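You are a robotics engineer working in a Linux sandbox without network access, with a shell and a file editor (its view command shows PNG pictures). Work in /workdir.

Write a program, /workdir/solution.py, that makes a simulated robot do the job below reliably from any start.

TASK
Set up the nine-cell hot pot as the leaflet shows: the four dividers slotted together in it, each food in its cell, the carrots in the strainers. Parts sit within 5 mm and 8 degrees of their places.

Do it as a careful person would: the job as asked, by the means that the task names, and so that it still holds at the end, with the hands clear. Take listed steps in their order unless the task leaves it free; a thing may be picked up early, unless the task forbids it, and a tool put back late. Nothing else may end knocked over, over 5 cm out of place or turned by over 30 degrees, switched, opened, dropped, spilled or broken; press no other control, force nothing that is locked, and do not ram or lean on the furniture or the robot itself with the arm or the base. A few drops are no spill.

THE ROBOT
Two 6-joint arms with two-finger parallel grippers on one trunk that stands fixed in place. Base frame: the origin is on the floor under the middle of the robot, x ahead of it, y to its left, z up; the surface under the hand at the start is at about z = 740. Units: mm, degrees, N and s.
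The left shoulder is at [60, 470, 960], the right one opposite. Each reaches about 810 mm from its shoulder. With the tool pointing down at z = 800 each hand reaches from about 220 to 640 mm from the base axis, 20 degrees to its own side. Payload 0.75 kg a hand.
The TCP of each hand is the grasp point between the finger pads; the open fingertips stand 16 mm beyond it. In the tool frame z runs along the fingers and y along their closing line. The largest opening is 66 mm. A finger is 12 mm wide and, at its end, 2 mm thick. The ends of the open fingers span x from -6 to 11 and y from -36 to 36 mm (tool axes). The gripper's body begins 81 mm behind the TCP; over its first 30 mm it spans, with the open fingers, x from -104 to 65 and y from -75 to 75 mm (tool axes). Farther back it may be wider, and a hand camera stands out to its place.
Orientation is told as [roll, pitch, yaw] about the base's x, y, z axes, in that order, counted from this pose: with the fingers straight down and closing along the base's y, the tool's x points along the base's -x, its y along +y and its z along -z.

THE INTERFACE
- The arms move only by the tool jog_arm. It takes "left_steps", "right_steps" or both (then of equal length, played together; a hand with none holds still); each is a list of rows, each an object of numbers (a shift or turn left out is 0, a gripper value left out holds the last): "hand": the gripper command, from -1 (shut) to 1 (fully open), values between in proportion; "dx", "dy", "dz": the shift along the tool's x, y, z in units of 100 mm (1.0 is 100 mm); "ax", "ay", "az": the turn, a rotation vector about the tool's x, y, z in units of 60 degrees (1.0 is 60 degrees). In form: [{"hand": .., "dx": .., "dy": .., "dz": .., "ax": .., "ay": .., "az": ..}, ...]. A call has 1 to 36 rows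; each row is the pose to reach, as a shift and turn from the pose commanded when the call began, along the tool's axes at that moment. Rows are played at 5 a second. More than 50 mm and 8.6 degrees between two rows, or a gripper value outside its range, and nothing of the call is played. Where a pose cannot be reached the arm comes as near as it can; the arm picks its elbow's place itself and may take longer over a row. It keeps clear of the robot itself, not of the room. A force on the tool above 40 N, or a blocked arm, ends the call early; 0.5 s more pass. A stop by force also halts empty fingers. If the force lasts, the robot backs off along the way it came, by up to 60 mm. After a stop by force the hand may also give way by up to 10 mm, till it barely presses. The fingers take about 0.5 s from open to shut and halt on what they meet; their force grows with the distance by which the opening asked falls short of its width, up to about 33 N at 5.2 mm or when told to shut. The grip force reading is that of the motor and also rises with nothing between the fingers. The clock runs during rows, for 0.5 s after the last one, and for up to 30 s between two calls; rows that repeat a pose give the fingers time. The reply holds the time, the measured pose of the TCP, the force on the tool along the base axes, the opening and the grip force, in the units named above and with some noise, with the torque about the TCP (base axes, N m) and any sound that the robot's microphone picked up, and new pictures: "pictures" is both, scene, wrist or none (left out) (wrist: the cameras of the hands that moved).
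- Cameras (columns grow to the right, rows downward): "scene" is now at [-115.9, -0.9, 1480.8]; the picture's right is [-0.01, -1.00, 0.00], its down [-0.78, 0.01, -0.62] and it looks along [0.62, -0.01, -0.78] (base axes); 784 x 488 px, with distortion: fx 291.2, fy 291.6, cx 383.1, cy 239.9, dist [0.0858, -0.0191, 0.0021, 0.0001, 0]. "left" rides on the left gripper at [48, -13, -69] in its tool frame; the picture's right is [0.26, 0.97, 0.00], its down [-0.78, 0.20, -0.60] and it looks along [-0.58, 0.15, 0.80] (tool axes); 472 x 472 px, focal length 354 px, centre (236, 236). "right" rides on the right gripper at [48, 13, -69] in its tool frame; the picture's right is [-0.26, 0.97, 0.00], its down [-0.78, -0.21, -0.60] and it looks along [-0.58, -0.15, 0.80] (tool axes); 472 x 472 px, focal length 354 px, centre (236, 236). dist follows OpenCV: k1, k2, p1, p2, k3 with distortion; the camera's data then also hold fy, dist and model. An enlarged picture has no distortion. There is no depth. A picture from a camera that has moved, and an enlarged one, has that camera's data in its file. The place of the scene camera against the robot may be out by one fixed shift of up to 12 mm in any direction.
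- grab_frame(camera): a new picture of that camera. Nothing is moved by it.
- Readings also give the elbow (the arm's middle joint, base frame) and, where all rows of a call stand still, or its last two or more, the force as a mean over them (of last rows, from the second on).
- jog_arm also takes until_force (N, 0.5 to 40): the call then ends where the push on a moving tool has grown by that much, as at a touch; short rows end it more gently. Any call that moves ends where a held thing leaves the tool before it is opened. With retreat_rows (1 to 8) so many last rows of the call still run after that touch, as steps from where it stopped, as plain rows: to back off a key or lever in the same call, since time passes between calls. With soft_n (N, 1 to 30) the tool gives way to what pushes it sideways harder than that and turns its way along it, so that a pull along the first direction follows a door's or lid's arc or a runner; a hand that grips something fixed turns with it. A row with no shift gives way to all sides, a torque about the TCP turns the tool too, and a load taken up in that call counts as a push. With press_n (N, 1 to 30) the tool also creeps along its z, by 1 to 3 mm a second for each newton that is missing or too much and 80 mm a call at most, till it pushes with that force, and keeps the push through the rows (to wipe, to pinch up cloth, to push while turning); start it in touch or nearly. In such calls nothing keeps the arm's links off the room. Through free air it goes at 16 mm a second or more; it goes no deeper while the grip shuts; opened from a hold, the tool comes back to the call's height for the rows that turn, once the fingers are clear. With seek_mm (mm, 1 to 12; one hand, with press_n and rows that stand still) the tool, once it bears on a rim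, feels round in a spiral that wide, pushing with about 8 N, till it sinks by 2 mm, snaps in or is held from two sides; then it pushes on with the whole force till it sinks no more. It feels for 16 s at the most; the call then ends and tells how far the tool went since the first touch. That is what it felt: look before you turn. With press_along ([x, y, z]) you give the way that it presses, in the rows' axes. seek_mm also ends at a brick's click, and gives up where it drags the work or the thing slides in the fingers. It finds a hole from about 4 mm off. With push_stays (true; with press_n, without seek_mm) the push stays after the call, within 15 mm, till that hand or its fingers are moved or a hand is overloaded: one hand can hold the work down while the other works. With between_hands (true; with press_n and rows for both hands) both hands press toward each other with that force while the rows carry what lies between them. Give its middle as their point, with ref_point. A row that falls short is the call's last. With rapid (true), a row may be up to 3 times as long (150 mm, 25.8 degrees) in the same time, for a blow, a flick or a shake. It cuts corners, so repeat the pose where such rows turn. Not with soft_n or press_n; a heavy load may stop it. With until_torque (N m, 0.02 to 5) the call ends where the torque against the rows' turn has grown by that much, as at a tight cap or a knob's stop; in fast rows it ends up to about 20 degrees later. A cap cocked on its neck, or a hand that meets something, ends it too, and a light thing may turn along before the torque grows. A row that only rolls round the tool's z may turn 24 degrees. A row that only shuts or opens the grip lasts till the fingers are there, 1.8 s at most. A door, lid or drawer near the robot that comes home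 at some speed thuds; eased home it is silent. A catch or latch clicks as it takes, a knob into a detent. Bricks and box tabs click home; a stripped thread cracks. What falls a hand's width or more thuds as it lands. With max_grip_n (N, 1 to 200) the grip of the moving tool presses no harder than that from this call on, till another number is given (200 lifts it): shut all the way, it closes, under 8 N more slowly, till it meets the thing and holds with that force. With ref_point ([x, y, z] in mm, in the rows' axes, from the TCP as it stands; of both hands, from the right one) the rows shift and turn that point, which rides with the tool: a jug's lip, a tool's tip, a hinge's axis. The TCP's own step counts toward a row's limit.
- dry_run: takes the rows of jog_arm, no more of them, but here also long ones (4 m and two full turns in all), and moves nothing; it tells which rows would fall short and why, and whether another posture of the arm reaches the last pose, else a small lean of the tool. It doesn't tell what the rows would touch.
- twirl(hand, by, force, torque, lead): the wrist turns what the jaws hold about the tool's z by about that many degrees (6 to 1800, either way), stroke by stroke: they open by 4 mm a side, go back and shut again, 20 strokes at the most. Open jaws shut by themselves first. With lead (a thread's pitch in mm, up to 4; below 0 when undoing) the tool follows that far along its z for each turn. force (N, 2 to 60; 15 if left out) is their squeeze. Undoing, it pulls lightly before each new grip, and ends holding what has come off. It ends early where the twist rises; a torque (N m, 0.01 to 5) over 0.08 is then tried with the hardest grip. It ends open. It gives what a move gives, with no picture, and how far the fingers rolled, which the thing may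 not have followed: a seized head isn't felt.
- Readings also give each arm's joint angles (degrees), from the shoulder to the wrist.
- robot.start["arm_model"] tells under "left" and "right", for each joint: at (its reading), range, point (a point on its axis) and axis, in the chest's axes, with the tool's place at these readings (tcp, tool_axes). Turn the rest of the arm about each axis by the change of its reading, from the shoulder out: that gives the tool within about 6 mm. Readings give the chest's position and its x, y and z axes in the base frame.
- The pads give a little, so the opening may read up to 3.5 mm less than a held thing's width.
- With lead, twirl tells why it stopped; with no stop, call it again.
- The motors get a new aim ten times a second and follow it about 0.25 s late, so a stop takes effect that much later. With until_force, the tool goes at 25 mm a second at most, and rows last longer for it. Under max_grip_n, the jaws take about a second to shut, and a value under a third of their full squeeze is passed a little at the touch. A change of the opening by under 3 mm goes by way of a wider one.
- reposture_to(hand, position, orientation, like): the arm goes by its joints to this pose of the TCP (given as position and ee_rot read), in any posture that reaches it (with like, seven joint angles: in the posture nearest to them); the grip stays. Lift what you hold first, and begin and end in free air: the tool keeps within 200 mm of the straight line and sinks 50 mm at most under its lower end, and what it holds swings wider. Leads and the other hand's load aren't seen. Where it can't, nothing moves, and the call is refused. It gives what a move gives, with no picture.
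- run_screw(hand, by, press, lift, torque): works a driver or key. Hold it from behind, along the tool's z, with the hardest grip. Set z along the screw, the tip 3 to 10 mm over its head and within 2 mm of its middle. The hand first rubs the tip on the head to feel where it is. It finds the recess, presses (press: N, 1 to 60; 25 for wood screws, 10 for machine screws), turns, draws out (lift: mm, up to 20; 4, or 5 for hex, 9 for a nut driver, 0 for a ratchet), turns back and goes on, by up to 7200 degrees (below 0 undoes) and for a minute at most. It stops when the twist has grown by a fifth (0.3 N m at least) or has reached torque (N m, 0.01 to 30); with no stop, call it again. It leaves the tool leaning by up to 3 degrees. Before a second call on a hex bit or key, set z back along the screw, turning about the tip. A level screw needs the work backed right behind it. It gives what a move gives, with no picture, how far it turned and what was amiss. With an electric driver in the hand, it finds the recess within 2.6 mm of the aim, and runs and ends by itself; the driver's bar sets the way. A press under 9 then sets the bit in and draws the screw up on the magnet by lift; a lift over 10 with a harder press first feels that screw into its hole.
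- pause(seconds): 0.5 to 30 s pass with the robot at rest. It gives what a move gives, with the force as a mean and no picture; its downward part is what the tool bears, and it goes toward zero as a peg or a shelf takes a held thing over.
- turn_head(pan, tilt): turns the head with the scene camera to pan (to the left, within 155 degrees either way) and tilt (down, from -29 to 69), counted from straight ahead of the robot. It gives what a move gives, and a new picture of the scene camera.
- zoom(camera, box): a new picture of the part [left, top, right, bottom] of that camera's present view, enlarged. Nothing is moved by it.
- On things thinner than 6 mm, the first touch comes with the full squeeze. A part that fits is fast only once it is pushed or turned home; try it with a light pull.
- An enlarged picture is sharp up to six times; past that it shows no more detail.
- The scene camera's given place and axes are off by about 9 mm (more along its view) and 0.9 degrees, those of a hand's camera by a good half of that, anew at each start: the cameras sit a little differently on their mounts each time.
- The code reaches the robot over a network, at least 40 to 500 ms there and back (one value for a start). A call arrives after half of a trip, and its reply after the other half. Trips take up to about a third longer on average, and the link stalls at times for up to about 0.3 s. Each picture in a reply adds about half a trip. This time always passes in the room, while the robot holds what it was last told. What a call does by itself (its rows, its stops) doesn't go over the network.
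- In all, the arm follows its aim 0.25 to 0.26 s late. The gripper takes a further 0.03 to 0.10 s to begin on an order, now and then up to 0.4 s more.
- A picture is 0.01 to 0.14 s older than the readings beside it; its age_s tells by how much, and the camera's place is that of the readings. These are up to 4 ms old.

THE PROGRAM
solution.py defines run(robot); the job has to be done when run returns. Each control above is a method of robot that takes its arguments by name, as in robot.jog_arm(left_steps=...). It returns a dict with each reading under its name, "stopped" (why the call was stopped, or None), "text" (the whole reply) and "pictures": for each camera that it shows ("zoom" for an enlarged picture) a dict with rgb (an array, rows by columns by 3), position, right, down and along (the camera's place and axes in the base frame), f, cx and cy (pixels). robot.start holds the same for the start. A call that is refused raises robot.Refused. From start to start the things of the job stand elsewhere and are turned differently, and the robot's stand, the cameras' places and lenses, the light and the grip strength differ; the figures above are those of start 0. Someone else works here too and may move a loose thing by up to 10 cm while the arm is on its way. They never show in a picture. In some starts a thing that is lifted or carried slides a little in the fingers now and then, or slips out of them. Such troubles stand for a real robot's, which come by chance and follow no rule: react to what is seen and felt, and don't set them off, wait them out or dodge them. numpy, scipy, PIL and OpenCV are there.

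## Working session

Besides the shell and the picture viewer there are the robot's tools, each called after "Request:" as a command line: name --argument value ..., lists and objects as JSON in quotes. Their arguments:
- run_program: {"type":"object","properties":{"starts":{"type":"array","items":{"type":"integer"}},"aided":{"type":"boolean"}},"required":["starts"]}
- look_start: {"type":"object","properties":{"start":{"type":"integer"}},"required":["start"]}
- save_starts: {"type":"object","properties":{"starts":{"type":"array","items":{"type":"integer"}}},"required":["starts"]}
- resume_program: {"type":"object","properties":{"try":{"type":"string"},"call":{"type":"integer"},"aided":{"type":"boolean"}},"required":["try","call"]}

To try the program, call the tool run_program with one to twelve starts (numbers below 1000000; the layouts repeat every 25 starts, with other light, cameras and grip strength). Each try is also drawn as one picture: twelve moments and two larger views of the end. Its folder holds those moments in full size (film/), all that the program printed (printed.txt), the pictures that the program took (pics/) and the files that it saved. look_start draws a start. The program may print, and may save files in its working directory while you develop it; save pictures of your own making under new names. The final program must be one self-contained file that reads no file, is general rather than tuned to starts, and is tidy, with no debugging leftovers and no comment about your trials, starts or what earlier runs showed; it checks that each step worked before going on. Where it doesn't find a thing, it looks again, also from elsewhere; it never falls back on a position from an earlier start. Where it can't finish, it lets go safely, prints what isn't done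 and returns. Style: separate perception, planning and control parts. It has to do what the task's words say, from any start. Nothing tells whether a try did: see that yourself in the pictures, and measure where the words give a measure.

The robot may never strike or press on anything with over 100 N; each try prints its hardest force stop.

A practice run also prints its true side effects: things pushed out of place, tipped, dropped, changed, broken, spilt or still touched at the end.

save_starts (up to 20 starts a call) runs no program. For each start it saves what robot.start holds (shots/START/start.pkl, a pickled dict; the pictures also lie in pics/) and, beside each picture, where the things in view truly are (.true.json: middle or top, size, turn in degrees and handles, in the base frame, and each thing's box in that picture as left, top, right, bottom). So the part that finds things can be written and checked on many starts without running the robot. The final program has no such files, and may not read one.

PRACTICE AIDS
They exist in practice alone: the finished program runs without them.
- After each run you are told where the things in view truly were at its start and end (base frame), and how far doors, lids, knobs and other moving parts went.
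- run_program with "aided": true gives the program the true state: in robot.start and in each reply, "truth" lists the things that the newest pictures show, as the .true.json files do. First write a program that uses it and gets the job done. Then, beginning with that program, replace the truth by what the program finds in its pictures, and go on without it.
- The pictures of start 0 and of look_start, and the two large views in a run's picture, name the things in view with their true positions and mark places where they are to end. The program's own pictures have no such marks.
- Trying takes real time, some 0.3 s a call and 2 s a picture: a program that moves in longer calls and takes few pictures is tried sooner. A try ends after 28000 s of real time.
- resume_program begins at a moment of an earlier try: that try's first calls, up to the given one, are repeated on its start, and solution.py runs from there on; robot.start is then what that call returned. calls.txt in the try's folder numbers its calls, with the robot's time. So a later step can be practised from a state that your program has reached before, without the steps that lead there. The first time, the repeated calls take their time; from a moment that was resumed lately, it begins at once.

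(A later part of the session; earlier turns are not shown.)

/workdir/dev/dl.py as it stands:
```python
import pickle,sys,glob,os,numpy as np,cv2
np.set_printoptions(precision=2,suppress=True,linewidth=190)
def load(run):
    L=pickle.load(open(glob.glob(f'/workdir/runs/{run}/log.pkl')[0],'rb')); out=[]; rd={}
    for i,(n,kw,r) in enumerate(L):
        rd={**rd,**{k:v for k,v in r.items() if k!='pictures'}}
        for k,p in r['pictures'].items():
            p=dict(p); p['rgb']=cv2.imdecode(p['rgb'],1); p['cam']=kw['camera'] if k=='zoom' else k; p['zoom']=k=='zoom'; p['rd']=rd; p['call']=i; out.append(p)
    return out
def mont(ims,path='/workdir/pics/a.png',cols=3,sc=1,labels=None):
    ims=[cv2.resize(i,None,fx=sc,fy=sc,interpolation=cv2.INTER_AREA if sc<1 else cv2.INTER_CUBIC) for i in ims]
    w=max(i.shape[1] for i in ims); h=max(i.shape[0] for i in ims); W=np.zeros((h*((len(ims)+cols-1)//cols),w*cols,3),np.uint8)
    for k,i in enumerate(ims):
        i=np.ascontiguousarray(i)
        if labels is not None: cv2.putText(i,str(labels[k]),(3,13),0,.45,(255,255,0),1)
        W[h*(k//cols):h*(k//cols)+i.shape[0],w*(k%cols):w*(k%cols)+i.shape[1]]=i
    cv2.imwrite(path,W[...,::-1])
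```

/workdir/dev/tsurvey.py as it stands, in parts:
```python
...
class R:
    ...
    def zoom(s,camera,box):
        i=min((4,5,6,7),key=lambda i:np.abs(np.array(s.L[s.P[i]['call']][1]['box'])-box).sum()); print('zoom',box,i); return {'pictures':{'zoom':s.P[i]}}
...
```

```bash
cd /workdir/runs; diff 014_start0/solution.py 015_start9/solution.py | head -120; grep -n "^26[4-7]\b" 015_start9/calls.txt | cut -c1-400; cd ../dev; python - <<'E'
import pickle
for run,j in (('014_start0',305),('015_start15',279),('015_start9',265)):
    L=pickle.load(open(f'../runs/{run}/log.pkl','rb'))
    print(L[j][1]); print(L[j-1][2]['t'],L[j][2]['t'],L[j-1][2]['right_position'],L[j][2]['right_position'],L[j-1][2]['right_ee_rot'],L[j][2]['right_ee_rot'])
E
```

```text
645a646,652
> def starred(grey, pixels_per_mm):
>     """The dark pixels around thin bright lines: in the shade a mushroom shows only by its star."""
>     thin, wide = (cv2.getStructuringElement(cv2.MORPH_ELLIPSE, (int(mm * pixels_per_mm) | 1,) * 2) for mm in (5, 23))
>     ground = cv2.morphologyEx(grey, cv2.MORPH_OPEN, thin)
>     return (cv2.dilate(np.uint8(grey > 1.5 * ground), wide) > 0) & (ground < 90)
> 
> 
656c663
<             "soup": (red > 1.3) & (blue > 0.96),
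---
>             "soup": (red > 1.15) & (blue > 0.96) & (red + blue > 2.45),
659a667,668
>     if kind == "mushroom":
>         mask |= starred(green, view.focal / (view.eye[2] - TABLE))
981c990
<         trusted = bool(fit.good(0.48, 8) and np.linalg.norm(fit.state) < 6)
---
>         trusted = bool((fit.good(0.48, 8) or fit.good(0.4, 45)) and np.linalg.norm(fit.state) < 6)
999c1008
<         return fit if fit.good(0.36, 4) and share > 0.25 else None
---
>         return fit if fit.good(0.42, 4) and share > 0.25 or fit.good(0.6, 12) else None
1011,1012c1020,1022
<         spread = spread_about(arm.pose, guess, spread_of((3, 1.2, 3), (0.8, 3, 0.8)))
<         fit = self.fit_thing(thing, views, guess, spread, 2)
---
>         spreads = (spread_of((3, 1.2, 3), (0.8, 3, 0.8)), spread_of((6, 1.2, 7), (1, 4 if thing.kind in DIVIDERS else 12, 1)))
>         fits = [self.fit_thing(thing, views, guess, spread_about(arm.pose, guess, spread), 3) for spread in spreads]
>         fit = fits[int(fits[1].score > fits[0].score + 1)]
1120c1130
<             if fits:
---
>             if fits := [fit for fit in fits if fit.good(0.55)]:
1330c1340
<     return pinches(Z * (12 if kind == "mushroom" else height - 6), 4, dict.fromkeys(yaws, width), range(-35, 36, 5))
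---
>     return pinches(Z * max(height - 14, 11.5), 4, dict.fromkeys(yaws, width), range(-35, 36, 5))
1336c1346
<             and rise_needed(carry(tool, hand_points(grasp.opening)), things, 3) < -2)
---
>             and rise_needed(carry(tool, hand_points(grasp.opening)), things, 3) < -1.5)
1339c1349
< def release_height(tool, width, things):
---
> def release_height(tool, width, things, margin=1):
1341c1351
<     return max(0.0, rise_needed(carry(tool, hand_points(width + 2 * RELEASE_GAP)), things, 1) + 0.5)
---
>     return max(0.0, rise_needed(carry(tool, hand_points(width + 2 * RELEASE_GAP)), things, margin) + 0.5)
1359,1360c1369,1371
<             if drop < (32 if thing.kind in FOOD_SIZES else 1):
<                 moves.append(Move(grasp.cost + drop + arm.strain(tool), arm, thing, grasp, goal))
---
>             if drop < (40 if thing.kind in FOOD_SIZES else 1):
>                 cost = grasp.cost + arm.strain(tool) + (drop + release_height(tool, grasp.width, things, 4)) / 2
>                 moves.append(Move(cost, arm, thing, grasp, goal))
1417a1429,1437
> def best_goal(world, arm, places):
>     """The easiest of these places for the part as the hand holds it, turned as suits the hand; None if none will do."""
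>     thing = arm.held
>     turns = (0, 15, 30, 45, 60, 75) if thing.kind in ROUND_FOODS and len(places) == 1 else (0,)
>     goals = [goal @ flat_pose(0, 0, 0, yaw * DEG) for place in places for goal in alike(thing.kind, place) for yaw in turns]
>     ways = placings([arm], thing, [Grasp(inverse(arm.grip), arm.width, 0)], goals, world.standing())
>     return min(ways, key=lambda way: way.cost + np.dot(gap(way.goal, arm.held_pose), (0.005, 8))).goal if ways else None
> 
> 
1420c1440,1443
<     thing, things = arm.held, world.standing()
---
>     thing = arm.held
>     if seat and seat.kind == thing.kind and not seat.occupant(world):
>         if (goal := best_goal(world, arm, [seat.place(world)])) is not None:
>             return goal
1425,1429c1448
<     for places in ([seat.place(world)] if seat and seat.kind == thing.kind and not seat.occupant(world) else [], spare):
<         goals = [goal for place in places for goal in alike(thing.kind, place)]
<         if ways := placings([arm], thing, [Grasp(inverse(arm.grip), arm.width, 0)], goals, things):
<             return ways[0].goal
<     return None
---
>     return best_goal(world, arm, spare)
1655c1674
<         return (self.chain.joints(place)[5] / (100 * DEG)) ** 2 + (max(0.0, 40 - self.chain.slack(place)) / 25) ** 2
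---
>         return (self.chain.joints(place)[5] / (100 * DEG)) ** 2 + (max(0.0, 40 - self.chain.slack(place)) / 15) ** 2
1672,1673c1691,1692
<             aim = shifted(aim, -np.clip(miss / 2, -1.5, 1.5))
<             self.go([shifted(aim, Z * 5), aim], 4.0, free=False)
---
>             aim = shifted(aim, -np.clip(miss / 2, -1, 1))
>             self.go([shifted(aim, Z * 12), aim], 5.0, free=False)
1694c1713,1714
< FOOD_GRIP, FULL_GRIP = 8, 200
---
> FULL_GRIP = 200
> GRIP_FORCES = {"tofu": 8, "soup": 15, "carrot": 15, "corn": 15, "mushroom": 12}
1779c1799
<         arm.set_fingers(0, 6, max_grip_n=FOOD_GRIP if thing.kind in FOOD_SIZES else FULL_GRIP)
---
>         arm.set_fingers(0, 6, max_grip_n=GRIP_FORCES.get(thing.kind, FULL_GRIP))
1801c1821
<         for height in np.linspace(way, 3, int(way / 30) + 2)[1:]:
---
>         for height in np.linspace(way, 0, int(way / 32) + 2)[1:]:
1805,1806c1825
<         arm.settle(shifted(goal, Z * 3), 2.5 if arm.held.kind in DIVIDERS else 1.3, 8)
<         arm.go([goal], 3, free=False)
---
>         arm.settle(goal, 3 if arm.held.kind in DIVIDERS else 1.3, 8, 4)
1828a1848,1850
>             goal = best_goal(self.world, arm, [goal])
>             if goal is None:
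>                 raise Trouble(f"the {thing.kind} cannot be set down as it is held")
1832c1854
<             arm.go([tool(Z * height + aside)], 6)
---
>             self.travel(arm, tool(Z * height + aside))
264:264 644.9 s jog_arm
265:265 646.5 s jog_arm
266:266 649.5 s jog_arm
267:267 650.7 s jog_arm
{'right_steps': [{'dx': 0.016995267219551947, 'dy': -0.025567622869230037, 'dz': -0.05033498085789688, 'ax': 0.008064809639500682, 'ay': -0.007452377092865348, 'az': 0.001942394199316559, 'hand': 0.2727272727272727}, {'dx': 0.016995267219551947, 'dy': -0.025567622869230037, 'dz': -0.05033498085789688, 'ax': 0.008064809639500682, 'ay': -0.007452377092865348, 'az': 0.001942394199316559, 'hand': 0.2727272727272727}, {'dx': 0.016995267219551947, 'dy': -0.025567622869230037, 'dz': -0.05033498085789688, 'ax': 0.008064809639500682, 'ay': -0.007452377092865348, 'az': 0.001942394199316559, 'hand': 0.2727272727272727}, {'dx': 0.016995267219551947, 'dy': -0.025567622869230037, 'dz': -0.05033498085789688, 'ax': 0.008064809639500682, 'ay': -0.007452377092865348, 'az': 0.001942394199316559, 'hand': 0.2727272727272727}]}
670.4 671.9 [329.7, -70.8, 796.2] [329.2, -71.1, 796.2] [1.1, 3.8, 87.9] [1.2, 4.0, 87.9]
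{'right_steps': [{'dx': -0.02554689453021638, 'dy': -0.005546639843459502, 'dz': -0.08915246396552674, 'ax': -0.0042862572417133454, 'ay': -0.0049219296652866056, 'az': -0.004771249176031553, 'hand': 0.2727272727272727}, {'dx': -0.02554689453021638, 'dy': -0.005546639843459502, 'dz': -0.08915246396552674, 'ax': -0.0042862572417133454, 'ay': -0.0049219296652866056, 'az': -0.004771249176031553, 'hand': 0.2727272727272727}, {'dx': -0.02554689453021638, 'dy': -0.005546639843459502, 'dz': -0.08915246396552674, 'ax': -0.0042862572417133454, 'ay': -0.0049219296652866056, 'az': -0.004771249176031553, 'hand': 0.2727272727272727}, {'dx': -0.02554689453021638, 'dy': -0.005546639843459502, 'dz': -0.08915246396552674, 'ax': -0.0042862572417133454, 'ay': -0.0049219296652866056, 'az': -0.004771249176031553, 'hand': 0.2727272727272727}]}
598.5 600.0 [323.2, 70.7, 796.5] [324.2, 71.2, 797.9] [-1.6, -16.0, 58.7] [-1.8, -16.2, 58.7]
{'right_steps': [{'dx': -0.07244784024593344, 'dy': -8.029929515345202e-05, 'dz': -0.09251093921881648, 'ax': -0.002070623639931244, 'ay': -0.02138283164780788, 'az': -0.004404841674409186, 'hand': 0.2727272727272727}, {'dx': -0.07244784024593344, 'dy': -8.029929515345202e-05, 'dz': -0.09251093921881648, 'ax': -0.002070623639931244, 'ay': -0.02138283164780788, 'az': -0.004404841674409186, 'hand': 0.2727272727272727}, {'dx': -0.07244784024593344, 'dy': -8.029929515345202e-05, 'dz': -0.09251093921881648, 'ax': -0.002070623639931244, 'ay': -0.02138283164780788, 'az': -0.004404841674409186, 'hand': 0.2727272727272727}, {'dx': -0.07244784024593344, 'dy': -8.029929515345202e-05, 'dz': -0.09251093921881648, 'ax': -0.002070623639931244, 'ay': -0.02138283164780788, 'az': -0.004404841674409186, 'hand': 0.2727272727272727}]}
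644.9 646.5 [330.5, 83.4, 793.2] [330.4, 82.5, 793.3] [0.8, -14.1, 59.7] [0.7, -13.8, 59.8]
```

```bash
cd /workdir/dev; cat > rel.py <<'E'
import pickle,sys,glob,numpy as np,collections
R=collections.defaultdict(list)
for d in sorted(glob.glob('../runs/'+sys.argv[1])):
    L=pickle.load(open(d+'/log.pkl','rb')); notes=[l.split() for l in open(d+'/notes.txt') if l[0]!=' ']
    for n in notes:
        if n[2]=='put':
            i=int(n[0]); j=next((k for k in range(i+1,min(i+22,len(L))) if L[k][0]=='jog_arm' and any('hand' in v[0] for a,v in L[k][1].items() if 'steps' in a)),None)
            if j is None: continue
            side='right' if 'right_steps' in L[j][1] else 'left'
            ask=(L[j][1][side+'_steps'][0]['hand']+1)*33
            w=[L[k][2].get(side+'_gripper_width',np.nan)-ask for k in (j-1,j,j+1)]
            R[d[8:11],n[3]].append(w+[L[j][2]['t']-L[j-1][2].get('t',np.nan)])
np.set_printoptions(precision=2,suppress=True)
for k,v in sorted(R.items()): print(k,len(v),np.nanmean(v,0),np.nanstd(v,0))
E
python rel.py '01[45]*'
```

```text
('014', 'carrot') 11 [-3.91  0.09  0.09  1.46] [0.16 0.13 0.13 0.09]
('014', 'corn') 12 [-3.99 -0.09 -0.09  1.47] [0.23 0.25 0.25 0.09]
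('014', 'lower') 13 [-11.56   0.38   0.38   1.48] [0.14 0.18 0.18 0.09]
('014', 'mushroom') 12 [-6.38 -0.12 -0.12  1.46] [0.69 0.27 0.27 0.09]
('014', 'soup') 6 [-3.53  0.28  0.28  1.47] [0.12 0.32 0.32 0.07]
('014', 'strainer') 18 [-11.96  -0.01  -0.01   1.46] [0.16 0.14 0.14 0.09]
('014', 'tofu') 12 [-3.45  0.05  0.05  1.46] [0.22 0.45 0.45 0.08]
('014', 'upper') 12 [-11.62   0.41   0.41   1.48] [0.21 0.14 0.14 0.09]
('015', 'carrot') 23 [-4.23 -0.43 -0.4   1.71] [0.16 0.59 0.43 0.28]
('015', 'corn') 24 [-4.38  0.11  0.11  1.57] [0.32 0.3  0.3  0.2 ]
('015', 'lower') 24 [-11.56   0.35   0.35   1.52] [0.19 0.29 0.29 0.11]
('015', 'mushroom') 20 [-6.42 -0.26 -0.17  1.53] [0.36 0.31 0.32 0.12]
('015', 'soup') 12 [-3.82  0.09  0.09  1.58] [0.1  0.3  0.3  0.16]
('015', 'strainer') 36 [-11.97   0.     0.     1.53] [0.14 0.15 0.15 0.1 ]
('015', 'tofu') 24 [-3.48  0.1   0.13  1.54] [0.21 0.43 0.44 0.13]
('015', 'upper') 24 [-11.6    0.42   0.42   1.54] [0.18 0.24 0.24 0.12]
```

```bash
cd /workdir/dev; sed -i "s/'z',get/'dt %.1f %.1f'%(L[j][2]['t']-L[k][2]['t'],L[j+2][2]['t']-L[j+1][2]['t']),L[j][2][side+'_grasp_force'],'z',get/" carrots.py; python carrots.py '015*' | cut -d' ' -f1,2,5,8,12- ; python - <<'E'
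import pickle
L=pickle.load(open('../runs/015_start15/log.pkl','rb'))
print(L[279][2]['text'])
print([t for t in L[279][2]['truth'] if t['name'] in('strainer','carrot round')])
E
```

```text
015_start1 277 796.5 60.1] -1.8] w 38.1 41.7 41.7 dt 1.4 1.4 0.1 z 782.0 rel [-1.  -0.5] cmove [0. 2.] smove [-2. -1.  0.]
015_start1 292 796.2 90.0] -0.1] w 37.9 41.6 41.6 dt 1.3 1.1 0.0 z 787.0 rel [-1.   0.5] cmove [0. 0.] smove [0. 0. 0.]
015_start10 282 796.0 60.1] -2.4] w 37.8 41.1 41.6 dt 1.8 1.4 0.0 z 781.0 rel [-1.  -0.5] cmove [-3. -5.] smove [-1. -1.  0.]
015_start10 297 793.7 90.1] -0.5] w 37.6 41.8 41.8 dt 1.8 1.3 0.1 z 783.0 rel [ 1.  -0.5] cmove [ 0. -1.] smove [ 1. -1.  0.]
015_start11 268 800.0 44.9] 0.2] w 37.5 41.4 41.4 dt 1.5 1.1 0.0 z 789.0 rel [ 1.  -3.5] cmove [-2.  0.] smove [ 1. -3.  0.]
015_start11 284 795.8 90.0] 0.9] w 37.7 41.9 41.9 dt 2.1 1.1 0.0 z 786.0 rel [-2.  -0.5] cmove [-4. -3.] smove [-1. -0.  0.]
015_start12 268 796.4 45.1] -0.4] w 37.9 42.3 41.8 dt 2.1 1.1 0.1 z 783.0 rel [-1.  -1.5] cmove [0. 0.] smove [0. 0. 0.]
015_start12 283 794.1 90.0] -0.2] w 37.9 40.6 42.2 dt 2.0 1.0 0.1 z 784.0 rel [ 0.  -0.5] cmove [-2. -2.] smove [0. 0. 0.]
015_start13 286 796.4 45.2] 0.6] w 37.8 41.5 41.5 dt 1.5 1.1 0.1 z 785.0 rel [0.  0.5] cmove [1. 0.] smove [ 0. -0.  0.]
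015_start13 308 793.1 90.3] -0.6] w 37.5 40.6 40.6 dt 1.5 1.1 0.1 z 782.0 rel [ 1.  -2.5] cmove [ 0. -1.] smove [1. 0. 0.]
015_start14 267 797.8 45.1] -0.2] w 37.8 41.6 41.6 dt 1.5 1.3 0.1 z 787.0 rel [-1.   2.5] cmove [-2. -1.] smove [-1.  0.  0.]
015_start14 284 795.3 90.2] -1.4] w 37.7 41.8 41.8 dt 1.6 1.1 0.1 z 783.0 rel [-1.   0.5] cmove [-1. -3.] smove [-1.  0.  0.]
015_start15 279 797.2 60.0] 2.9] w 37.9 41.8 41.8 dt 1.5 1.0 0.0 z 787.0 rel [0.  1.5] cmove [-3.  2.] smove [-4.1  2.   0. ]
015_start15 295 794.5 89.9] 1.9] w 37.9 41.6 41.6 dt 1.4 1.5 0.1 z 785.0 rel [0.  1.5] cmove [0. 2.] smove [0. 0. 0.]
015_start2 282 797.9 45.0] 0.2] w 37.8 41.8 41.8 dt 1.4 1.1 0.0 z 785.0 rel [-1.   0.5] cmove [0. 1.] smove [0. 1. 0.]
015_start2 297 794.1 89.9] 1.3] w 37.9 41.9 41.9 dt 1.5 1.0 0.1 z 785.0 rel [-1.   0.5] cmove [0. 0.] smove [0. 0. 0.]
015_start6 255 796.6 60.0] 1.0] w 37.6 41.6 41.6 dt 2.1 1.2 0.0 z 784.0 rel [1.  1.5] cmove [0. 1.] smove [-0.  1.  0.]
015_start6 270 786.8 44.9] -0.3] w 37.5 41.3 41.3 dt 1.7 1.2 0.1 z 775.0 rel [   1.  -150.5] cmove [0. 0.] smove [0. 0. 0.]
015_start7 266 796.4 45.1] -1.9] w 37.6 42.8 41.4 dt 2.1 1.1 0.0 z 783.0 rel [1.  0.5] cmove [0. 1.] smove [0. 1. 0.]
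015_start7 281 793.7 90.0] 0.4] w 37.7 42.6 42.1 dt 2.2 1.0 0.1 z 783.0 rel [-1.  -0.5] cmove [-2. -3.] smove [-1. -0.  0.]
015_start8 272 796.5 45.4] 0.3] w 38.0 41.7 41.7 dt 1.6 1.1 0.0 z 784.0 rel [ 0.  -0.5] cmove [0. 0.] smove [ 0. -0.  0.]
015_start8 287 796.2 90.4] -0.2] w 37.8 40.9 41.9 dt 2.1 1.2 0.1 z 785.0 rel [-2.   1.5] cmove [-1.  0.] smove [-2.  0.  0.]
015_start9 265 794.0 60.2] -2.2] w 37.8 40.2 40.2 dt 1.6 1.2 0.0 z 781.0 rel [0.  0.5] cmove [ 0. -1.] smove [ 0. -1.  0.]
t: 600.0
left_position: [294.9, 484.7, 1005.8]
left_ee_rot: [1.2, -0.8, -32.5]
left_wrist_force: [0.0, 0.0, -0.5]
left_mean force: [-0.01, -0.06, 0.0]
left_torque: [0.03, -0.01, -0.02]
left_gripper_width: 66.0
left_grasp_force: 0.1
left_joint angles: [-3.2, -23.4, 0.0, 123.7, -0.5, 78.4, -35.7]
left_elbow: [-6.0, 466.9, 1261.0]
right_position: [324.2, 71.2, 797.9]
right_ee_rot: [-1.8, -16.2, 58.7]
right_wrist_force: [0.4, 1.5, -1.2]
right_mean force: [0.33, 1.02, 0.21]
right_torque: [-0.02, -0.07, 0.01]
right_gripper_width: 41.8
right_grasp_force: 0.0
right_joint angles: [65.2, 50.8, 0.0, 61.5, -4.5, 51.9, 8.9]
right_elbow: [171.6, -226.0, 1104.5]
right joints allow a turn about the tool's z of: [160.0, -180.0]
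chest position: [-0.0, 0.1, 959.8]
chest axes: [[1.0, 0.0, 0.0], [0.0, 1.0, 0.0], [0.0, 0.0, 1.0]]
head pan, tilt: [-0.1, 50.0]
[{'name': 'strainer', 'centre': [320.0, -82.0, 794.0], 'size': [64.0, 59.0, 100.0], 'yaw': -90.0, 'tilt': 0, 'foot_top_z': [744.0, 844.0]}, {'name': 'strainer', 'centre': [317.0, 76.0, 794.0], 'size': [64.0, 59.0, 100.0], 'yaw': 88.0, 'tilt': 0, 'foot_top_z': [744.0, 844.0]}, {'name': 'carrot round', 'centre': [434.0, -345.0, 756.0], 'size': [39.0, 39.0, 24.0], 'yaw': -94.0, 'tilt': 0, 'foot_top_z': [744.0, 768.0]}, {'name': 'carrot round', 'centre': [318.0, 75.0, 760.0], 'size': [39.0, 39.0, 24.0], 'yaw': -72.0, 'tilt': 0, 'foot_top_z': [748.0, 772.0]}]
```

```bash
cd /workdir; cat > dev/trel.py <<'E'
import numpy as np
VARIANT = 0
def show(tag, r):
    T = [t for t in r.get("truth") or [] if t["name"] in ("strainer", "carrot round") and np.hypot(*np.subtract(t["centre"], r["right_position"])[:2]) < 40]
    print(tag, r["t"], r["right_position"], r["right_gripper_width"], r["right_grasp_force"], [(t["centre"], t["yaw"], t["tilt"]) for t in T], r["stopped"])
def run(robot):
    show("start", robot.pause(seconds=0.5))
    hand = lambda w: {"hand": w / 33 - 1}
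    if VARIANT == 0:
        show("one row", robot.jog_arm(right_steps=[hand(42)]))
        show("pause", robot.pause(seconds=1))
        show("again", robot.jog_arm(right_steps=[hand(42)]))
        show("again4", robot.jog_arm(right_steps=[hand(42)] * 4))
        show("up", robot.jog_arm(right_steps=[{"dz": -0.1}, {"dz": -0.2}, {"dz": -0.3}]))
        for w in (43, 44.5, 47, 51, 57, 55):
            show(f"to {w}", robot.jog_arm(right_steps=[hand(w)]))
E
cp dev/trel.py solution.py
```

```text
(no output)
```

Request:
resume_program --try "015_start15" --call 278 --aided true

```text
start 15: the program ran to its end; ended at 615 s after 12 calls; force stops 0; side effects: none; picture: runs/016_start15/film.png
truly, at the start (base frame, mm): square pot middle [520.0, 23.0, 772.0], turned -91.0 degrees; slotted divider middle [576.0, 338.0, 777.0], turned -30.0 degrees; slotted divider middle [541.0, 277.0, 777.0], turned -30.0 degrees; slotted divider middle [558.0, 308.0, 777.0], turned -30.0 degrees; slotted divider middle [524.0, 247.0, 777.0], turned -30.0 degrees; strainer middle [752.0, -208.0, 790.0], turned -65.0 degrees; strainer middle [701.0, -325.0, 790.0], turned -71.0 degrees; corn round middle [434.0, -203.0, 756.0], turned -98.0 degrees; corn round middle [505.0, -345.0, 756.0], turned -88.0 degrees; tofu cube middle [505.0, -203.0, 761.0], turned -92.0 degrees; tofu cube middle [576.0, -274.0, 761.0], turned -84.0 degrees; shiitake mushroom middle [434.0, -274.0, 756.0], turned -96.0 degrees; shiitake mushroom middle [576.0, -345.0, 756.0], turned -82.0 degrees; carrot round middle [434.0, -345.0, 756.0], turned -94.0 degrees; carrot round middle [576.0, -203.0, 756.0], turned -86.0 degrees; soup base block middle [505.0, -274.0, 757.0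], turned -90.0 degrees
truly, at the end (base frame, mm): square pot middle [320.0, -3.0, 772.0], turned -90.0 degrees; slotted divider middle [282.0, -2.0, 771.0], turned -90.0 degrees; slotted divider middle [358.0, -3.0, 771.0], turned -90.0 degrees; slotted divider middle [321.0, 35.0, 771.0], turned -1.0 degrees; slotted divider middle [320.0, -39.0, 771.0], turned -1.0 degrees; strainer middle [320.0, -82.0, 794.0], turned -90.0 degrees; strainer middle [321.0, 74.0, 794.0], turned 89.0 degrees; corn round middle [396.0, 72.0, 756.0], turned -98.0 degrees; corn round middle [244.0, -78.0, 756.0], turned -88.0 degrees; tofu cube middle [244.0, -3.0, 761.0], turned -90.0 degrees; tofu cube middle [396.0, -4.0, 761.0], turned -90.0 degrees; shiitake mushroom middle [434.0, -274.0, 756.0], turned -96.0 degrees; shiitake mushroom middle [576.0, -345.0, 756.0], turned -82.0 degrees; carrot round middle [322.0, 74.0, 760.0], turned -71.0 degrees; soup base block middle [320.0, -2.0, 757.0], turned -90.0 degrees; divider rack middle [550.0, 292.0, 754.0], turned -120.0 degrees
start 599.6 [323.3, 71.3, 796.8] 37.7 12.8 [([321.0, 74.0, 794.0], 90.0, 0), ([321.0, 73.0, 787.0], -71.0, 3)] None
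one row 601.0 [323.5, 71.0, 797.1] 41.9 0.0 [([321.0, 74.0, 794.0], 89.0, 0), ([322.0, 74.0, 760.0], -71.0, 0)] None
pause 602.6 [323.5, 71.1, 797.2] 41.9 0.0 [([321.0, 74.0, 794.0], 89.0, 0), ([322.0, 74.0, 760.0], -71.0, 0)] None
again 603.4 [323.5, 71.1, 797.2] 41.9 0.0 [([321.0, 74.0, 794.0], 89.0, 0), ([322.0, 74.0, 760.0], -71.0, 0)] None
again4 604.8 [323.3, 71.2, 797.3] 41.9 0.1 [([321.0, 74.0, 794.0], 89.0, 0), ([322.0, 74.0, 760.0], -71.0, 0)] None
up 606.0 [320.1, 63.0, 810.3] 41.9 0.0 [([321.0, 74.0, 794.0], 89.0, 0), ([322.0, 74.0, 760.0], -71.0, 0)] None
to 43 607.3 [319.5, 62.0, 810.0] 43.1 0.1 [([321.0, 74.0, 794.0], 89.0, 0), ([322.0, 74.0, 760.0], -71.0, 0)] None
to 44.5 609.4 [319.4, 60.5, 810.0] 44.3 0.0 [([321.0, 74.0, 794.0], 89.0, 0), ([322.0, 74.0, 760.0], -71.0, 0)] None
to 47 610.8 [319.0, 61.7, 810.0] 47.7 0.1 [([321.0, 74.0, 794.0], 89.0, 0), ([322.0, 74.0, 760.0], -71.0, 0)] None
to 51 612.0 [318.5, 61.6, 809.9] 51.6 0.1 [([321.0, 74.0, 794.0], 89.0, 0), ([322.0, 74.0, 760.0], -71.0, 0)] None
to 57 613.0 [319.3, 61.4, 810.0] 57.5 0.2 [([321.0, 74.0, 794.0], 89.0, 0), ([322.0, 74.0, 760.0], -71.0, 0)] None
to 55 614.8 [318.9, 60.8, 809.6] 55.4 0.2 [([321.0, 74.0, 794.0], 89.0, 0), ([322.0, 74.0, 760.0], -71.0, 0)] None
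```

```bash
cd /workdir; cat > dev/trel.py <<'E'
import numpy as np
def show(tag, r):
    T = [t for t in r.get("truth") or [] if t["name"] in ("strainer", "carrot round") and np.hypot(*np.subtract(t["centre"], r["right_position"])[:2]) < 40]
    print(tag, r["t"], r["right_position"], r["right_gripper_width"], r["right_grasp_force"], [(t["centre"], t["yaw"], t["tilt"]) for t in T], r["stopped"])
def run(robot):
    show("start", robot.pause(seconds=0.5))
    hand = lambda w: {"hand": w / 33 - 1}
    show("one row", robot.jog_arm(right_steps=[hand(42)]))
    show("pause", robot.pause(seconds=1))
E
cp dev/trel.py solution.py
```

```text
(no output)
```

Request:
resume_program --try "015_start10" --call 281 --aided true

```text
start 10: the program ran to its end; ended at 740 s after 3 calls; force stops 0; side effects: gp strainer1 is still touched; picture: runs/017_start10/film.png
truly, at the start (base frame, mm): square pot middle [568.0, 24.0, 772.0], turned -86.0 degrees; slotted divider middle [541.0, 353.0, 777.0], turned 26.0 degrees; slotted divider middle [571.0, 290.0, 777.0], turned 26.0 degrees; slotted divider middle [556.0, 321.0, 777.0], turned 26.0 degrees; slotted divider middle [586.0, 258.0, 777.0], turned 26.0 degrees; strainer middle [700.0, -208.0, 790.0], turned -84.0 degrees; strainer middle [720.0, -315.0, 790.0], turned -93.0 degrees; corn round middle [380.0, -182.0, 756.0], turned -99.0 degrees; corn round middle [448.0, -325.0, 756.0], turned -89.0 degrees; tofu cube middle [451.0, -183.0, 761.0], turned -93.0 degrees; tofu cube middle [521.0, -256.0, 761.0], turned -85.0 degrees; shiitake mushroom middle [379.0, -253.0, 756.0], turned -97.0 degrees; shiitake mushroom middle [519.0, -327.0, 756.0], turned -83.0 degrees; carrot round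 middle [377.0, -324.0, 756.0], turned -95.0 degrees; carrot round middle [522.0, -185.0, 756.0], turned -87.0 degrees; soup base block middle [450.0, -254.0, 757.0], turned -91.0 degrees
truly, at the end (base frame, mm): square pot middle [319.0, 9.0, 772.0], turned -89.0 degrees; slotted divider middle [357.0, 10.0, 771.0], turned -89.0 degrees; slotted divider middle [281.0, 9.0, 771.0], turned -89.0 degrees; slotted divider middle [319.0, -28.0, 771.0], turned 0.0 degrees; slotted divider middle [319.0, 47.0, 771.0], turned 1.0 degrees; strainer middle [320.0, -68.0, 794.0], turned -89.0 degrees; strainer middle [318.0, 87.0, 794.0], turned 91.0 degrees; corn round middle [244.0, -69.0, 756.0], turned -87.0 degrees; tofu cube middle [242.0, 10.0, 761.0], turned -89.0 degrees; tofu cube middle [395.0, 9.0, 761.0], turned -89.0 degrees; shiitake mushroom middle [379.0, -253.0, 756.0], turned -97.0 degrees; shiitake mushroom middle [519.0, -327.0, 756.0], turned -83.0 degrees; carrot round middle [377.0, -324.0, 756.0], turned -95.0 degrees; carrot round middle [318.0, 84.0, 760.0], turned -70.0 degrees; soup base block middle [319.0, 10.0, 757.0], turned -89.0 degrees; divider rack middle [563.0, 306.0, 754.0], turned -64.0 degrees
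start 736.3 [318.7, 84.7, 796.9] 37.8 13.6 [([319.0, 87.0, 794.0], 91.0, 0), ([318.0, 84.0, 781.0], -70.0, 2)] None
one row 737.6 [318.8, 84.9, 796.6] 40.6 0.0 [([318.0, 87.0, 794.0], 91.0, 0), ([318.0, 84.0, 760.0], -71.0, 0)] None
pause 739.6 [318.8, 84.9, 796.6] 40.9 0.0 [([318.0, 87.0, 794.0], 91.0, 0), ([318.0, 84.0, 760.0], -70.0, 0)] None
```

Request:
resume_program --try "015_start11" --call 283 --aided true

```text
start 11: the program ran to its end; ended at 678 s after 3 calls; force stops 0; side effects: gp strainer0 is still touched; picture: runs/018_start11/film.png
truly, at the start (base frame, mm): square pot middle [581.0, 26.0, 772.0], turned -94.0 degrees; slotted divider middle [511.0, 350.0, 777.0], turned 30.0 degrees; slotted divider middle [547.0, 290.0, 777.0], turned 30.0 degrees; slotted divider middle [529.0, 320.0, 777.0], turned 30.0 degrees; slotted divider middle [564.0, 260.0, 777.0], turned 30.0 degrees; strainer middle [699.0, -211.0, 790.0], turned -100.0 degrees; strainer middle [690.0, -337.0, 790.0], turned -98.0 degrees; corn round middle [433.0, -184.0, 756.0], turned -97.0 degrees; corn round middle [506.0, -325.0, 756.0], turned -87.0 degrees; tofu cube middle [504.0, -183.0, 761.0], turned -91.0 degrees; tofu cube middle [576.0, -253.0, 761.0], turned -83.0 degrees; shiitake mushroom middle [434.0, -255.0, 756.0], turned -95.0 degrees; shiitake mushroom middle [577.0, -324.0, 756.0], turned -81.0 degrees; carrot round middle [435.0, -326.0, 756.0], turned -93.0 degrees; carrot round middle [575.0, -182.0, 756.0], turned -85.0 degrees; soup base block middle [505.0, -254.0, 757.0], turned -89.0 degrees
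truly, at the end (base frame, mm): square pot middle [328.0, -10.0, 772.0], turned -90.0 degrees; slotted divider middle [365.0, -9.0, 771.0], turned -90.0 degrees; slotted divider middle [291.0, -10.0, 771.0], turned -90.0 degrees; slotted divider middle [328.0, -47.0, 771.0], turned 0.0 degrees; slotted divider middle [328.0, 28.0, 771.0], turned 1.0 degrees; strainer middle [328.0, -87.0, 794.0], turned -89.0 degrees; strainer middle [328.0, 69.0, 794.0], turned 90.0 degrees; corn round middle [403.0, 67.0, 756.0], turned -98.0 degrees; corn round middle [254.0, -85.0, 756.0], turned -88.0 degrees; tofu cube middle [252.0, -11.0, 761.0], turned -89.0 degrees; tofu cube middle [405.0, -8.0, 761.0], turned -89.0 degrees; shiitake mushroom middle [434.0, -255.0, 756.0], turned -95.0 degrees; carrot round middle [322.0, -88.0, 760.0], turned -93.0 degrees; carrot round middle [326.0, 66.0, 760.0], turned -82.0 degrees; soup base block middle [328.0, -11.0, 757.0], turned -90.0 degrees; food tray middle [505.0, -254.0, 745.0], turned -89.0 degrees
start 674.0 [327.0, -83.0, 796.8] 38.0 12.1 [([330.0, -87.0, 794.0], -90.0, 0), ([328.0, -85.0, 785.0], -94.0, 1)] None
one row 676.1 [327.6, -83.3, 796.3] 40.8 0.1 [([329.0, -87.0, 794.0], -89.0, 0), ([323.0, -88.0, 760.0], -93.0, 0)] None
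pause 677.9 [327.7, -83.7, 795.9] 40.1 0.0 [([328.0, -87.0, 794.0], -89.0, 0), ([322.0, -88.0, 760.0], -93.0, 0)] None
```

```bash
cd /workdir; python - <<'E'
s=open('dev/trel.py').read()
s=s.replace('''    show("one row"''','''    show("8N", robot.jog_arm(right_steps=[hand(0)]*3, max_grip_n=8))
    robot.grab_frame(camera="right"); robot.zoom(camera="scene", box=[350,255,480,336])
    show("one row"''')+'''    robot.grab_frame(camera="right"); robot.zoom(camera="scene", box=[350,255,480,336])
'''
open('solution.py','w').write(s)
E
```

```text
(no output)
```

Request:
resume_program --try "015_start11" --call 283 --aided true

```text
start 11: the program ran to its end; ended at 680 s after 8 calls; force stops 0; side effects: gp strainer0 is still touched; picture: runs/019_start11/film.png
truly, at the start (base frame, mm): square pot middle [581.0, 26.0, 772.0], turned -94.0 degrees; slotted divider middle [511.0, 350.0, 777.0], turned 30.0 degrees; slotted divider middle [547.0, 290.0, 777.0], turned 30.0 degrees; slotted divider middle [529.0, 320.0, 777.0], turned 30.0 degrees; slotted divider middle [564.0, 260.0, 777.0], turned 30.0 degrees; strainer middle [699.0, -211.0, 790.0], turned -100.0 degrees; strainer middle [690.0, -337.0, 790.0], turned -98.0 degrees; corn round middle [433.0, -184.0, 756.0], turned -97.0 degrees; corn round middle [506.0, -325.0, 756.0], turned -87.0 degrees; tofu cube middle [504.0, -183.0, 761.0], turned -91.0 degrees; tofu cube middle [576.0, -253.0, 761.0], turned -83.0 degrees; shiitake mushroom middle [434.0, -255.0, 756.0], turned -95.0 degrees; shiitake mushroom middle [577.0, -324.0, 756.0], turned -81.0 degrees; carrot round middle [435.0, -326.0, 756.0], turned -93.0 degrees; carrot round middle [575.0, -182.0, 756.0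], turned -85.0 degrees; soup base block middle [505.0, -254.0, 757.0], turned -89.0 degrees
truly, at the end (base frame, mm): square pot middle [328.0, -10.0, 772.0], turned -90.0 degrees; slotted divider middle [365.0, -9.0, 771.0], turned -90.0 degrees; slotted divider middle [291.0, -10.0, 771.0], turned -90.0 degrees; slotted divider middle [328.0, -47.0, 771.0], turned 0.0 degrees; slotted divider middle [328.0, 28.0, 771.0], turned 1.0 degrees; strainer middle [328.0, -87.0, 794.0], turned -90.0 degrees; strainer middle [328.0, 69.0, 794.0], turned 90.0 degrees; corn round middle [403.0, 67.0, 756.0], turned -98.0 degrees; corn round middle [254.0, -85.0, 756.0], turned -88.0 degrees; tofu cube middle [252.0, -11.0, 761.0], turned -89.0 degrees; tofu cube middle [405.0, -8.0, 761.0], turned -89.0 degrees; shiitake mushroom middle [434.0, -255.0, 756.0], turned -95.0 degrees; carrot round middle [328.0, -85.0, 760.0], turned -93.0 degrees; carrot round middle [326.0, 66.0, 760.0], turned -82.0 degrees; soup base block middle [328.0, -11.0, 757.0], turned -90.0 degrees; food tray middle [505.0, -254.0, 745.0], turned -89.0 degrees
start 674.0 [327.0, -83.0, 796.8] 38.0 12.1 [([330.0, -87.0, 794.0], -90.0, 0), ([328.0, -85.0, 785.0], -94.0, 1)] None
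8N 675.3 [327.3, -83.3, 796.3] 38.1 7.2 [([330.0, -87.0, 794.0], -90.0, 0), ([328.0, -85.0, 785.0], -94.0, 1)] None
one row 677.5 [327.3, -83.6, 795.9] 42.0 0.0 [([328.0, -87.0, 794.0], -90.0, 0), ([328.0, -85.0, 760.0], -94.0, 0)] None
pause 679.3 [327.3, -83.8, 795.8] 42.0 0.0 [([328.0, -87.0, 794.0], -90.0, 0), ([328.0, -85.0, 760.0], -94.0, 0)] None
```

```bash
cd /workdir/dev; ls ../runs/019_start11/pics; python - <<'E'
from dl import *
fs=sorted(glob.glob('../runs/019_start11/pics/*.png'))[-4:]
print(fs)
mont([cv2.imread(f)[...,::-1] for f in fs],cols=2)
E
```

```text
333_right.json
333_right.png
334_zoom.json
334_zoom.png
337_right.json
337_right.png
338_zoom.json
338_zoom.png
['../runs/019_start11/pics/333_right.png', '../runs/019_start11/pics/334_zoom.png', '../runs/019_start11/pics/337_right.png', '../runs/019_start11/pics/338_zoom.png']
```

View /workdir/pics/a.png

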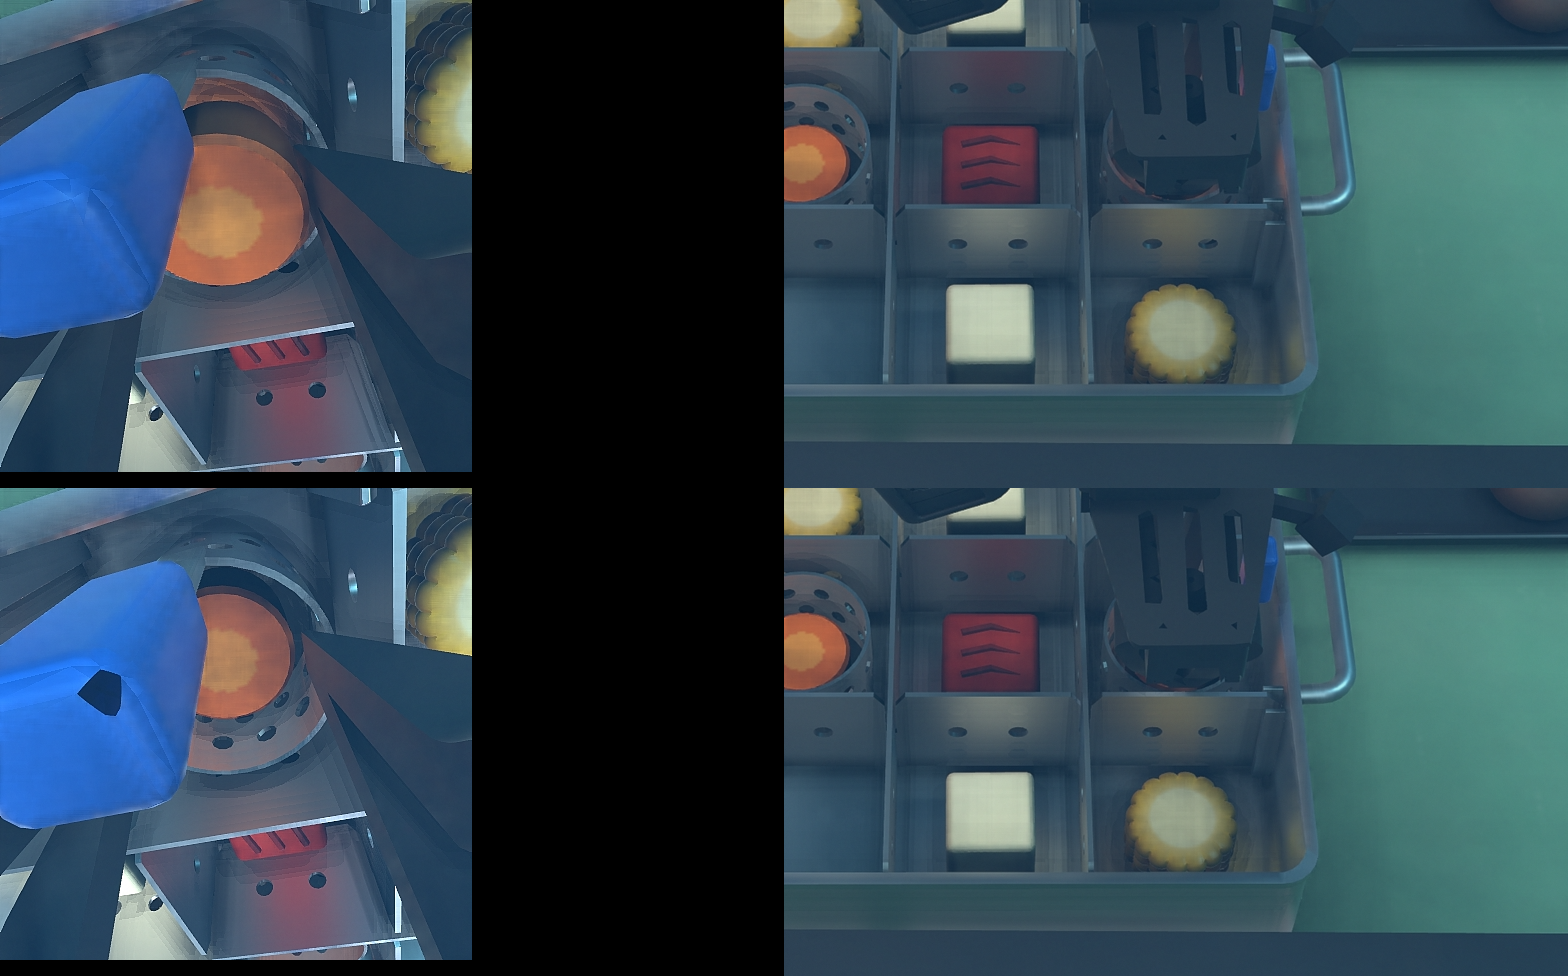

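```bash
cd /workdir; python - <<'E'
s=open('dev/trel.py').read()
s+='''    robot.jog_arm(right_steps=[hand(30)], max_grip_n=5)
    for k in range(16):
        robot.jog_arm(right_steps=[{"dz": -0.02}]*2)
        r=robot.jog_arm(right_steps=[hand(60)]*3); show("open", r)
        if r["right_gripper_width"]>58: break
        robot.jog_arm(right_steps=[hand(30)]*2)
'''
open('solution.py','w').write(s)
E
```

```text
(no output)
```

Request:
resume_program --try "015_start11" --call 283 --aided true

```text
start 11: the program ran to its end; ended at 756 s after 30 calls; force stops 0; side effects: none; picture: runs/020_start11/film.png
truly, at the start (base frame, mm): square pot middle [581.0, 26.0, 772.0], turned -94.0 degrees; slotted divider middle [511.0, 350.0, 777.0], turned 30.0 degrees; slotted divider middle [547.0, 290.0, 777.0], turned 30.0 degrees; slotted divider middle [529.0, 320.0, 777.0], turned 30.0 degrees; slotted divider middle [564.0, 260.0, 777.0], turned 30.0 degrees; strainer middle [699.0, -211.0, 790.0], turned -100.0 degrees; strainer middle [690.0, -337.0, 790.0], turned -98.0 degrees; corn round middle [433.0, -184.0, 756.0], turned -97.0 degrees; corn round middle [506.0, -325.0, 756.0], turned -87.0 degrees; tofu cube middle [504.0, -183.0, 761.0], turned -91.0 degrees; tofu cube middle [576.0, -253.0, 761.0], turned -83.0 degrees; shiitake mushroom middle [434.0, -255.0, 756.0], turned -95.0 degrees; shiitake mushroom middle [577.0, -324.0, 756.0], turned -81.0 degrees; carrot round middle [435.0, -326.0, 756.0], turned -93.0 degrees; carrot round middle [575.0, -182.0, 756.0], turned -85.0 degrees; soup base block middle [505.0, -254.0, 757.0], turned -89.0 degrees
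truly, at the end (base frame, mm): square pot middle [327.0, -10.0, 772.0], turned -90.0 degrees; slotted divider middle [365.0, -9.0, 771.0], turned -90.0 degrees; slotted divider middle [289.0, -10.0, 771.0], turned -90.0 degrees; slotted divider middle [328.0, -47.0, 771.0], turned 0.0 degrees; slotted divider middle [327.0, 28.0, 771.0], turned 0.0 degrees; strainer middle [324.0, -94.0, 794.0], turned -74.0 degrees; strainer middle [328.0, 69.0, 794.0], turned 90.0 degrees; corn round middle [403.0, 66.0, 756.0], turned -98.0 degrees; corn round middle [253.0, -85.0, 756.0], turned -88.0 degrees; tofu cube middle [252.0, -11.0, 761.0], turned -89.0 degrees; tofu cube middle [405.0, -8.0, 761.0], turned -89.0 degrees; shiitake mushroom middle [434.0, -255.0, 756.0], turned -95.0 degrees; carrot round middle [321.0, -96.0, 760.0], turned -76.0 degrees; carrot round middle [326.0, 66.0, 760.0], turned -82.0 degrees; soup base block middle [327.0, -11.0, 757.0], turned -90.0 degrees; food tray middle [505.0, -254.0, 745.0], turned -89.0 degrees
start 674.0 [327.0, -83.0, 796.8] 38.0 12.1 [([330.0, -87.0, 794.0], -90.0, 0), ([328.0, -85.0, 785.0], -94.0, 1)] None
one row 676.1 [327.6, -83.3, 796.3] 40.8 0.1 [([329.0, -87.0, 794.0], -89.0, 0), ([323.0, -88.0, 760.0], -93.0, 0)] None
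pause 677.9 [327.7, -83.7, 795.9] 40.1 0.0 [([328.0, -87.0, 794.0], -89.0, 0), ([322.0, -88.0, 760.0], -93.0, 0)] None
open 687.4 [326.1, -84.9, 794.6] 42.1 0.2 [([327.0, -88.0, 794.0], -89.0, 1), ([321.0, -88.0, 760.0], -93.0, 1)] None
open 696.5 [325.6, -86.7, 794.2] 41.2 0.1 [([326.0, -88.0, 794.0], -89.0, 0), ([320.0, -89.0, 760.0], -93.0, 0)] None
open 705.3 [325.5, -87.1, 794.4] 41.9 0.1 [([326.0, -89.0, 794.0], -89.0, 0), ([320.0, -89.0, 760.0], -93.0, 0)] None
open 714.2 [324.7, -86.6, 794.8] 42.5 0.1 [([325.0, -89.0, 794.0], -89.0, 1), ([320.0, -90.0, 760.0], -93.0, 1)] None
open 723.0 [324.7, -87.5, 795.5] 42.1 0.1 [([325.0, -88.0, 794.0], -90.0, 1), ([320.0, -89.0, 760.0], -93.0, 1)] None
open 731.9 [324.4, -88.1, 796.8] 41.8 0.0 [([325.0, -87.0, 795.0], -90.0, 1), ([320.0, -88.0, 761.0], -92.0, 1)] None
open 742.4 [324.1, -88.5, 798.6] 44.7 0.0 [([325.0, -91.0, 796.0], -84.0, 3), ([319.0, -91.0, 762.0], -77.0, 3)] None
open 751.4 [324.0, -88.6, 800.0] 48.0 0.0 [([326.0, -94.0, 796.0], -74.0, 1), ([321.0, -97.0, 762.0], -75.0, 1)] None
open 756.0 [325.7, -89.3, 801.6] 59.8 0.1 [([324.0, -94.0, 794.0], -74.0, 0), ([321.0, -96.0, 760.0], -76.0, 0)] None
```

```bash
cd /workdir; python - <<'E'
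s=open('dev/trel.py').read()
s=s.replace('''    show("one row"''','''    show("up", robot.jog_arm(right_steps=[{"dz": -0.1},{"dz": -0.18},{"dz": -0.18}]))
    show("one row"''')
open('solution.py','w').write(s)
E
```

```text
(no output)
```

Request:
resume_program --try "015_start11" --call 283 --aided true

```text
start 11: the program ran to its end; ended at 679 s after 4 calls; force stops 0; side effects: none; picture: runs/021_start11/film.png
truly, at the start (base frame, mm): square pot middle [581.0, 26.0, 772.0], turned -94.0 degrees; slotted divider middle [511.0, 350.0, 777.0], turned 30.0 degrees; slotted divider middle [547.0, 290.0, 777.0], turned 30.0 degrees; slotted divider middle [529.0, 320.0, 777.0], turned 30.0 degrees; slotted divider middle [564.0, 260.0, 777.0], turned 30.0 degrees; strainer middle [699.0, -211.0, 790.0], turned -100.0 degrees; strainer middle [690.0, -337.0, 790.0], turned -98.0 degrees; corn round middle [433.0, -184.0, 756.0], turned -97.0 degrees; corn round middle [506.0, -325.0, 756.0], turned -87.0 degrees; tofu cube middle [504.0, -183.0, 761.0], turned -91.0 degrees; tofu cube middle [576.0, -253.0, 761.0], turned -83.0 degrees; shiitake mushroom middle [434.0, -255.0, 756.0], turned -95.0 degrees; shiitake mushroom middle [577.0, -324.0, 756.0], turned -81.0 degrees; carrot round middle [435.0, -326.0, 756.0], turned -93.0 degrees; carrot round middle [575.0, -182.0, 756.0], turned -85.0 degrees; soup base block middle [505.0, -254.0, 757.0], turned -89.0 degrees
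truly, at the end (base frame, mm): square pot middle [328.0, -10.0, 772.0], turned -90.0 degrees; slotted divider middle [365.0, -9.0, 771.0], turned -90.0 degrees; slotted divider middle [291.0, -10.0, 771.0], turned -90.0 degrees; slotted divider middle [328.0, -47.0, 771.0], turned 0.0 degrees; slotted divider middle [328.0, 28.0, 771.0], turned 1.0 degrees; strainer middle [328.0, -89.0, 794.0], turned -86.0 degrees; strainer middle [328.0, 69.0, 794.0], turned 90.0 degrees; corn round middle [403.0, 67.0, 756.0], turned -98.0 degrees; corn round middle [254.0, -85.0, 756.0], turned -88.0 degrees; tofu cube middle [252.0, -11.0, 761.0], turned -89.0 degrees; tofu cube middle [405.0, -8.0, 761.0], turned -89.0 degrees; shiitake mushroom middle [434.0, -255.0, 756.0], turned -95.0 degrees; carrot round middle [324.0, -91.0, 760.0], turned -94.0 degrees; carrot round middle [326.0, 66.0, 760.0], turned -82.0 degrees; soup base block middle [328.0, -11.0, 757.0], turned -90.0 degrees; food tray middle [505.0, -254.0, 745.0], turned -89.0 degrees
start 674.0 [327.0, -83.0, 796.8] 38.0 12.1 [([330.0, -87.0, 794.0], -90.0, 0), ([328.0, -85.0, 785.0], -94.0, 1)] None
up 675.3 [323.6, -88.2, 800.2] 38.0 12.8 [([327.0, -88.0, 794.0], -86.0, 0), ([324.0, -90.0, 789.0], -94.0, 3)] None
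one row 677.6 [323.9, -87.7, 801.2] 42.0 0.0 [([328.0, -89.0, 794.0], -86.0, 0), ([324.0, -91.0, 760.0], -94.0, 0)] None
pause 679.4 [324.0, -87.6, 801.5] 42.0 0.1 [([328.0, -89.0, 794.0], -86.0, 0), ([324.0, -91.0, 760.0], -94.0, 0)] None
```

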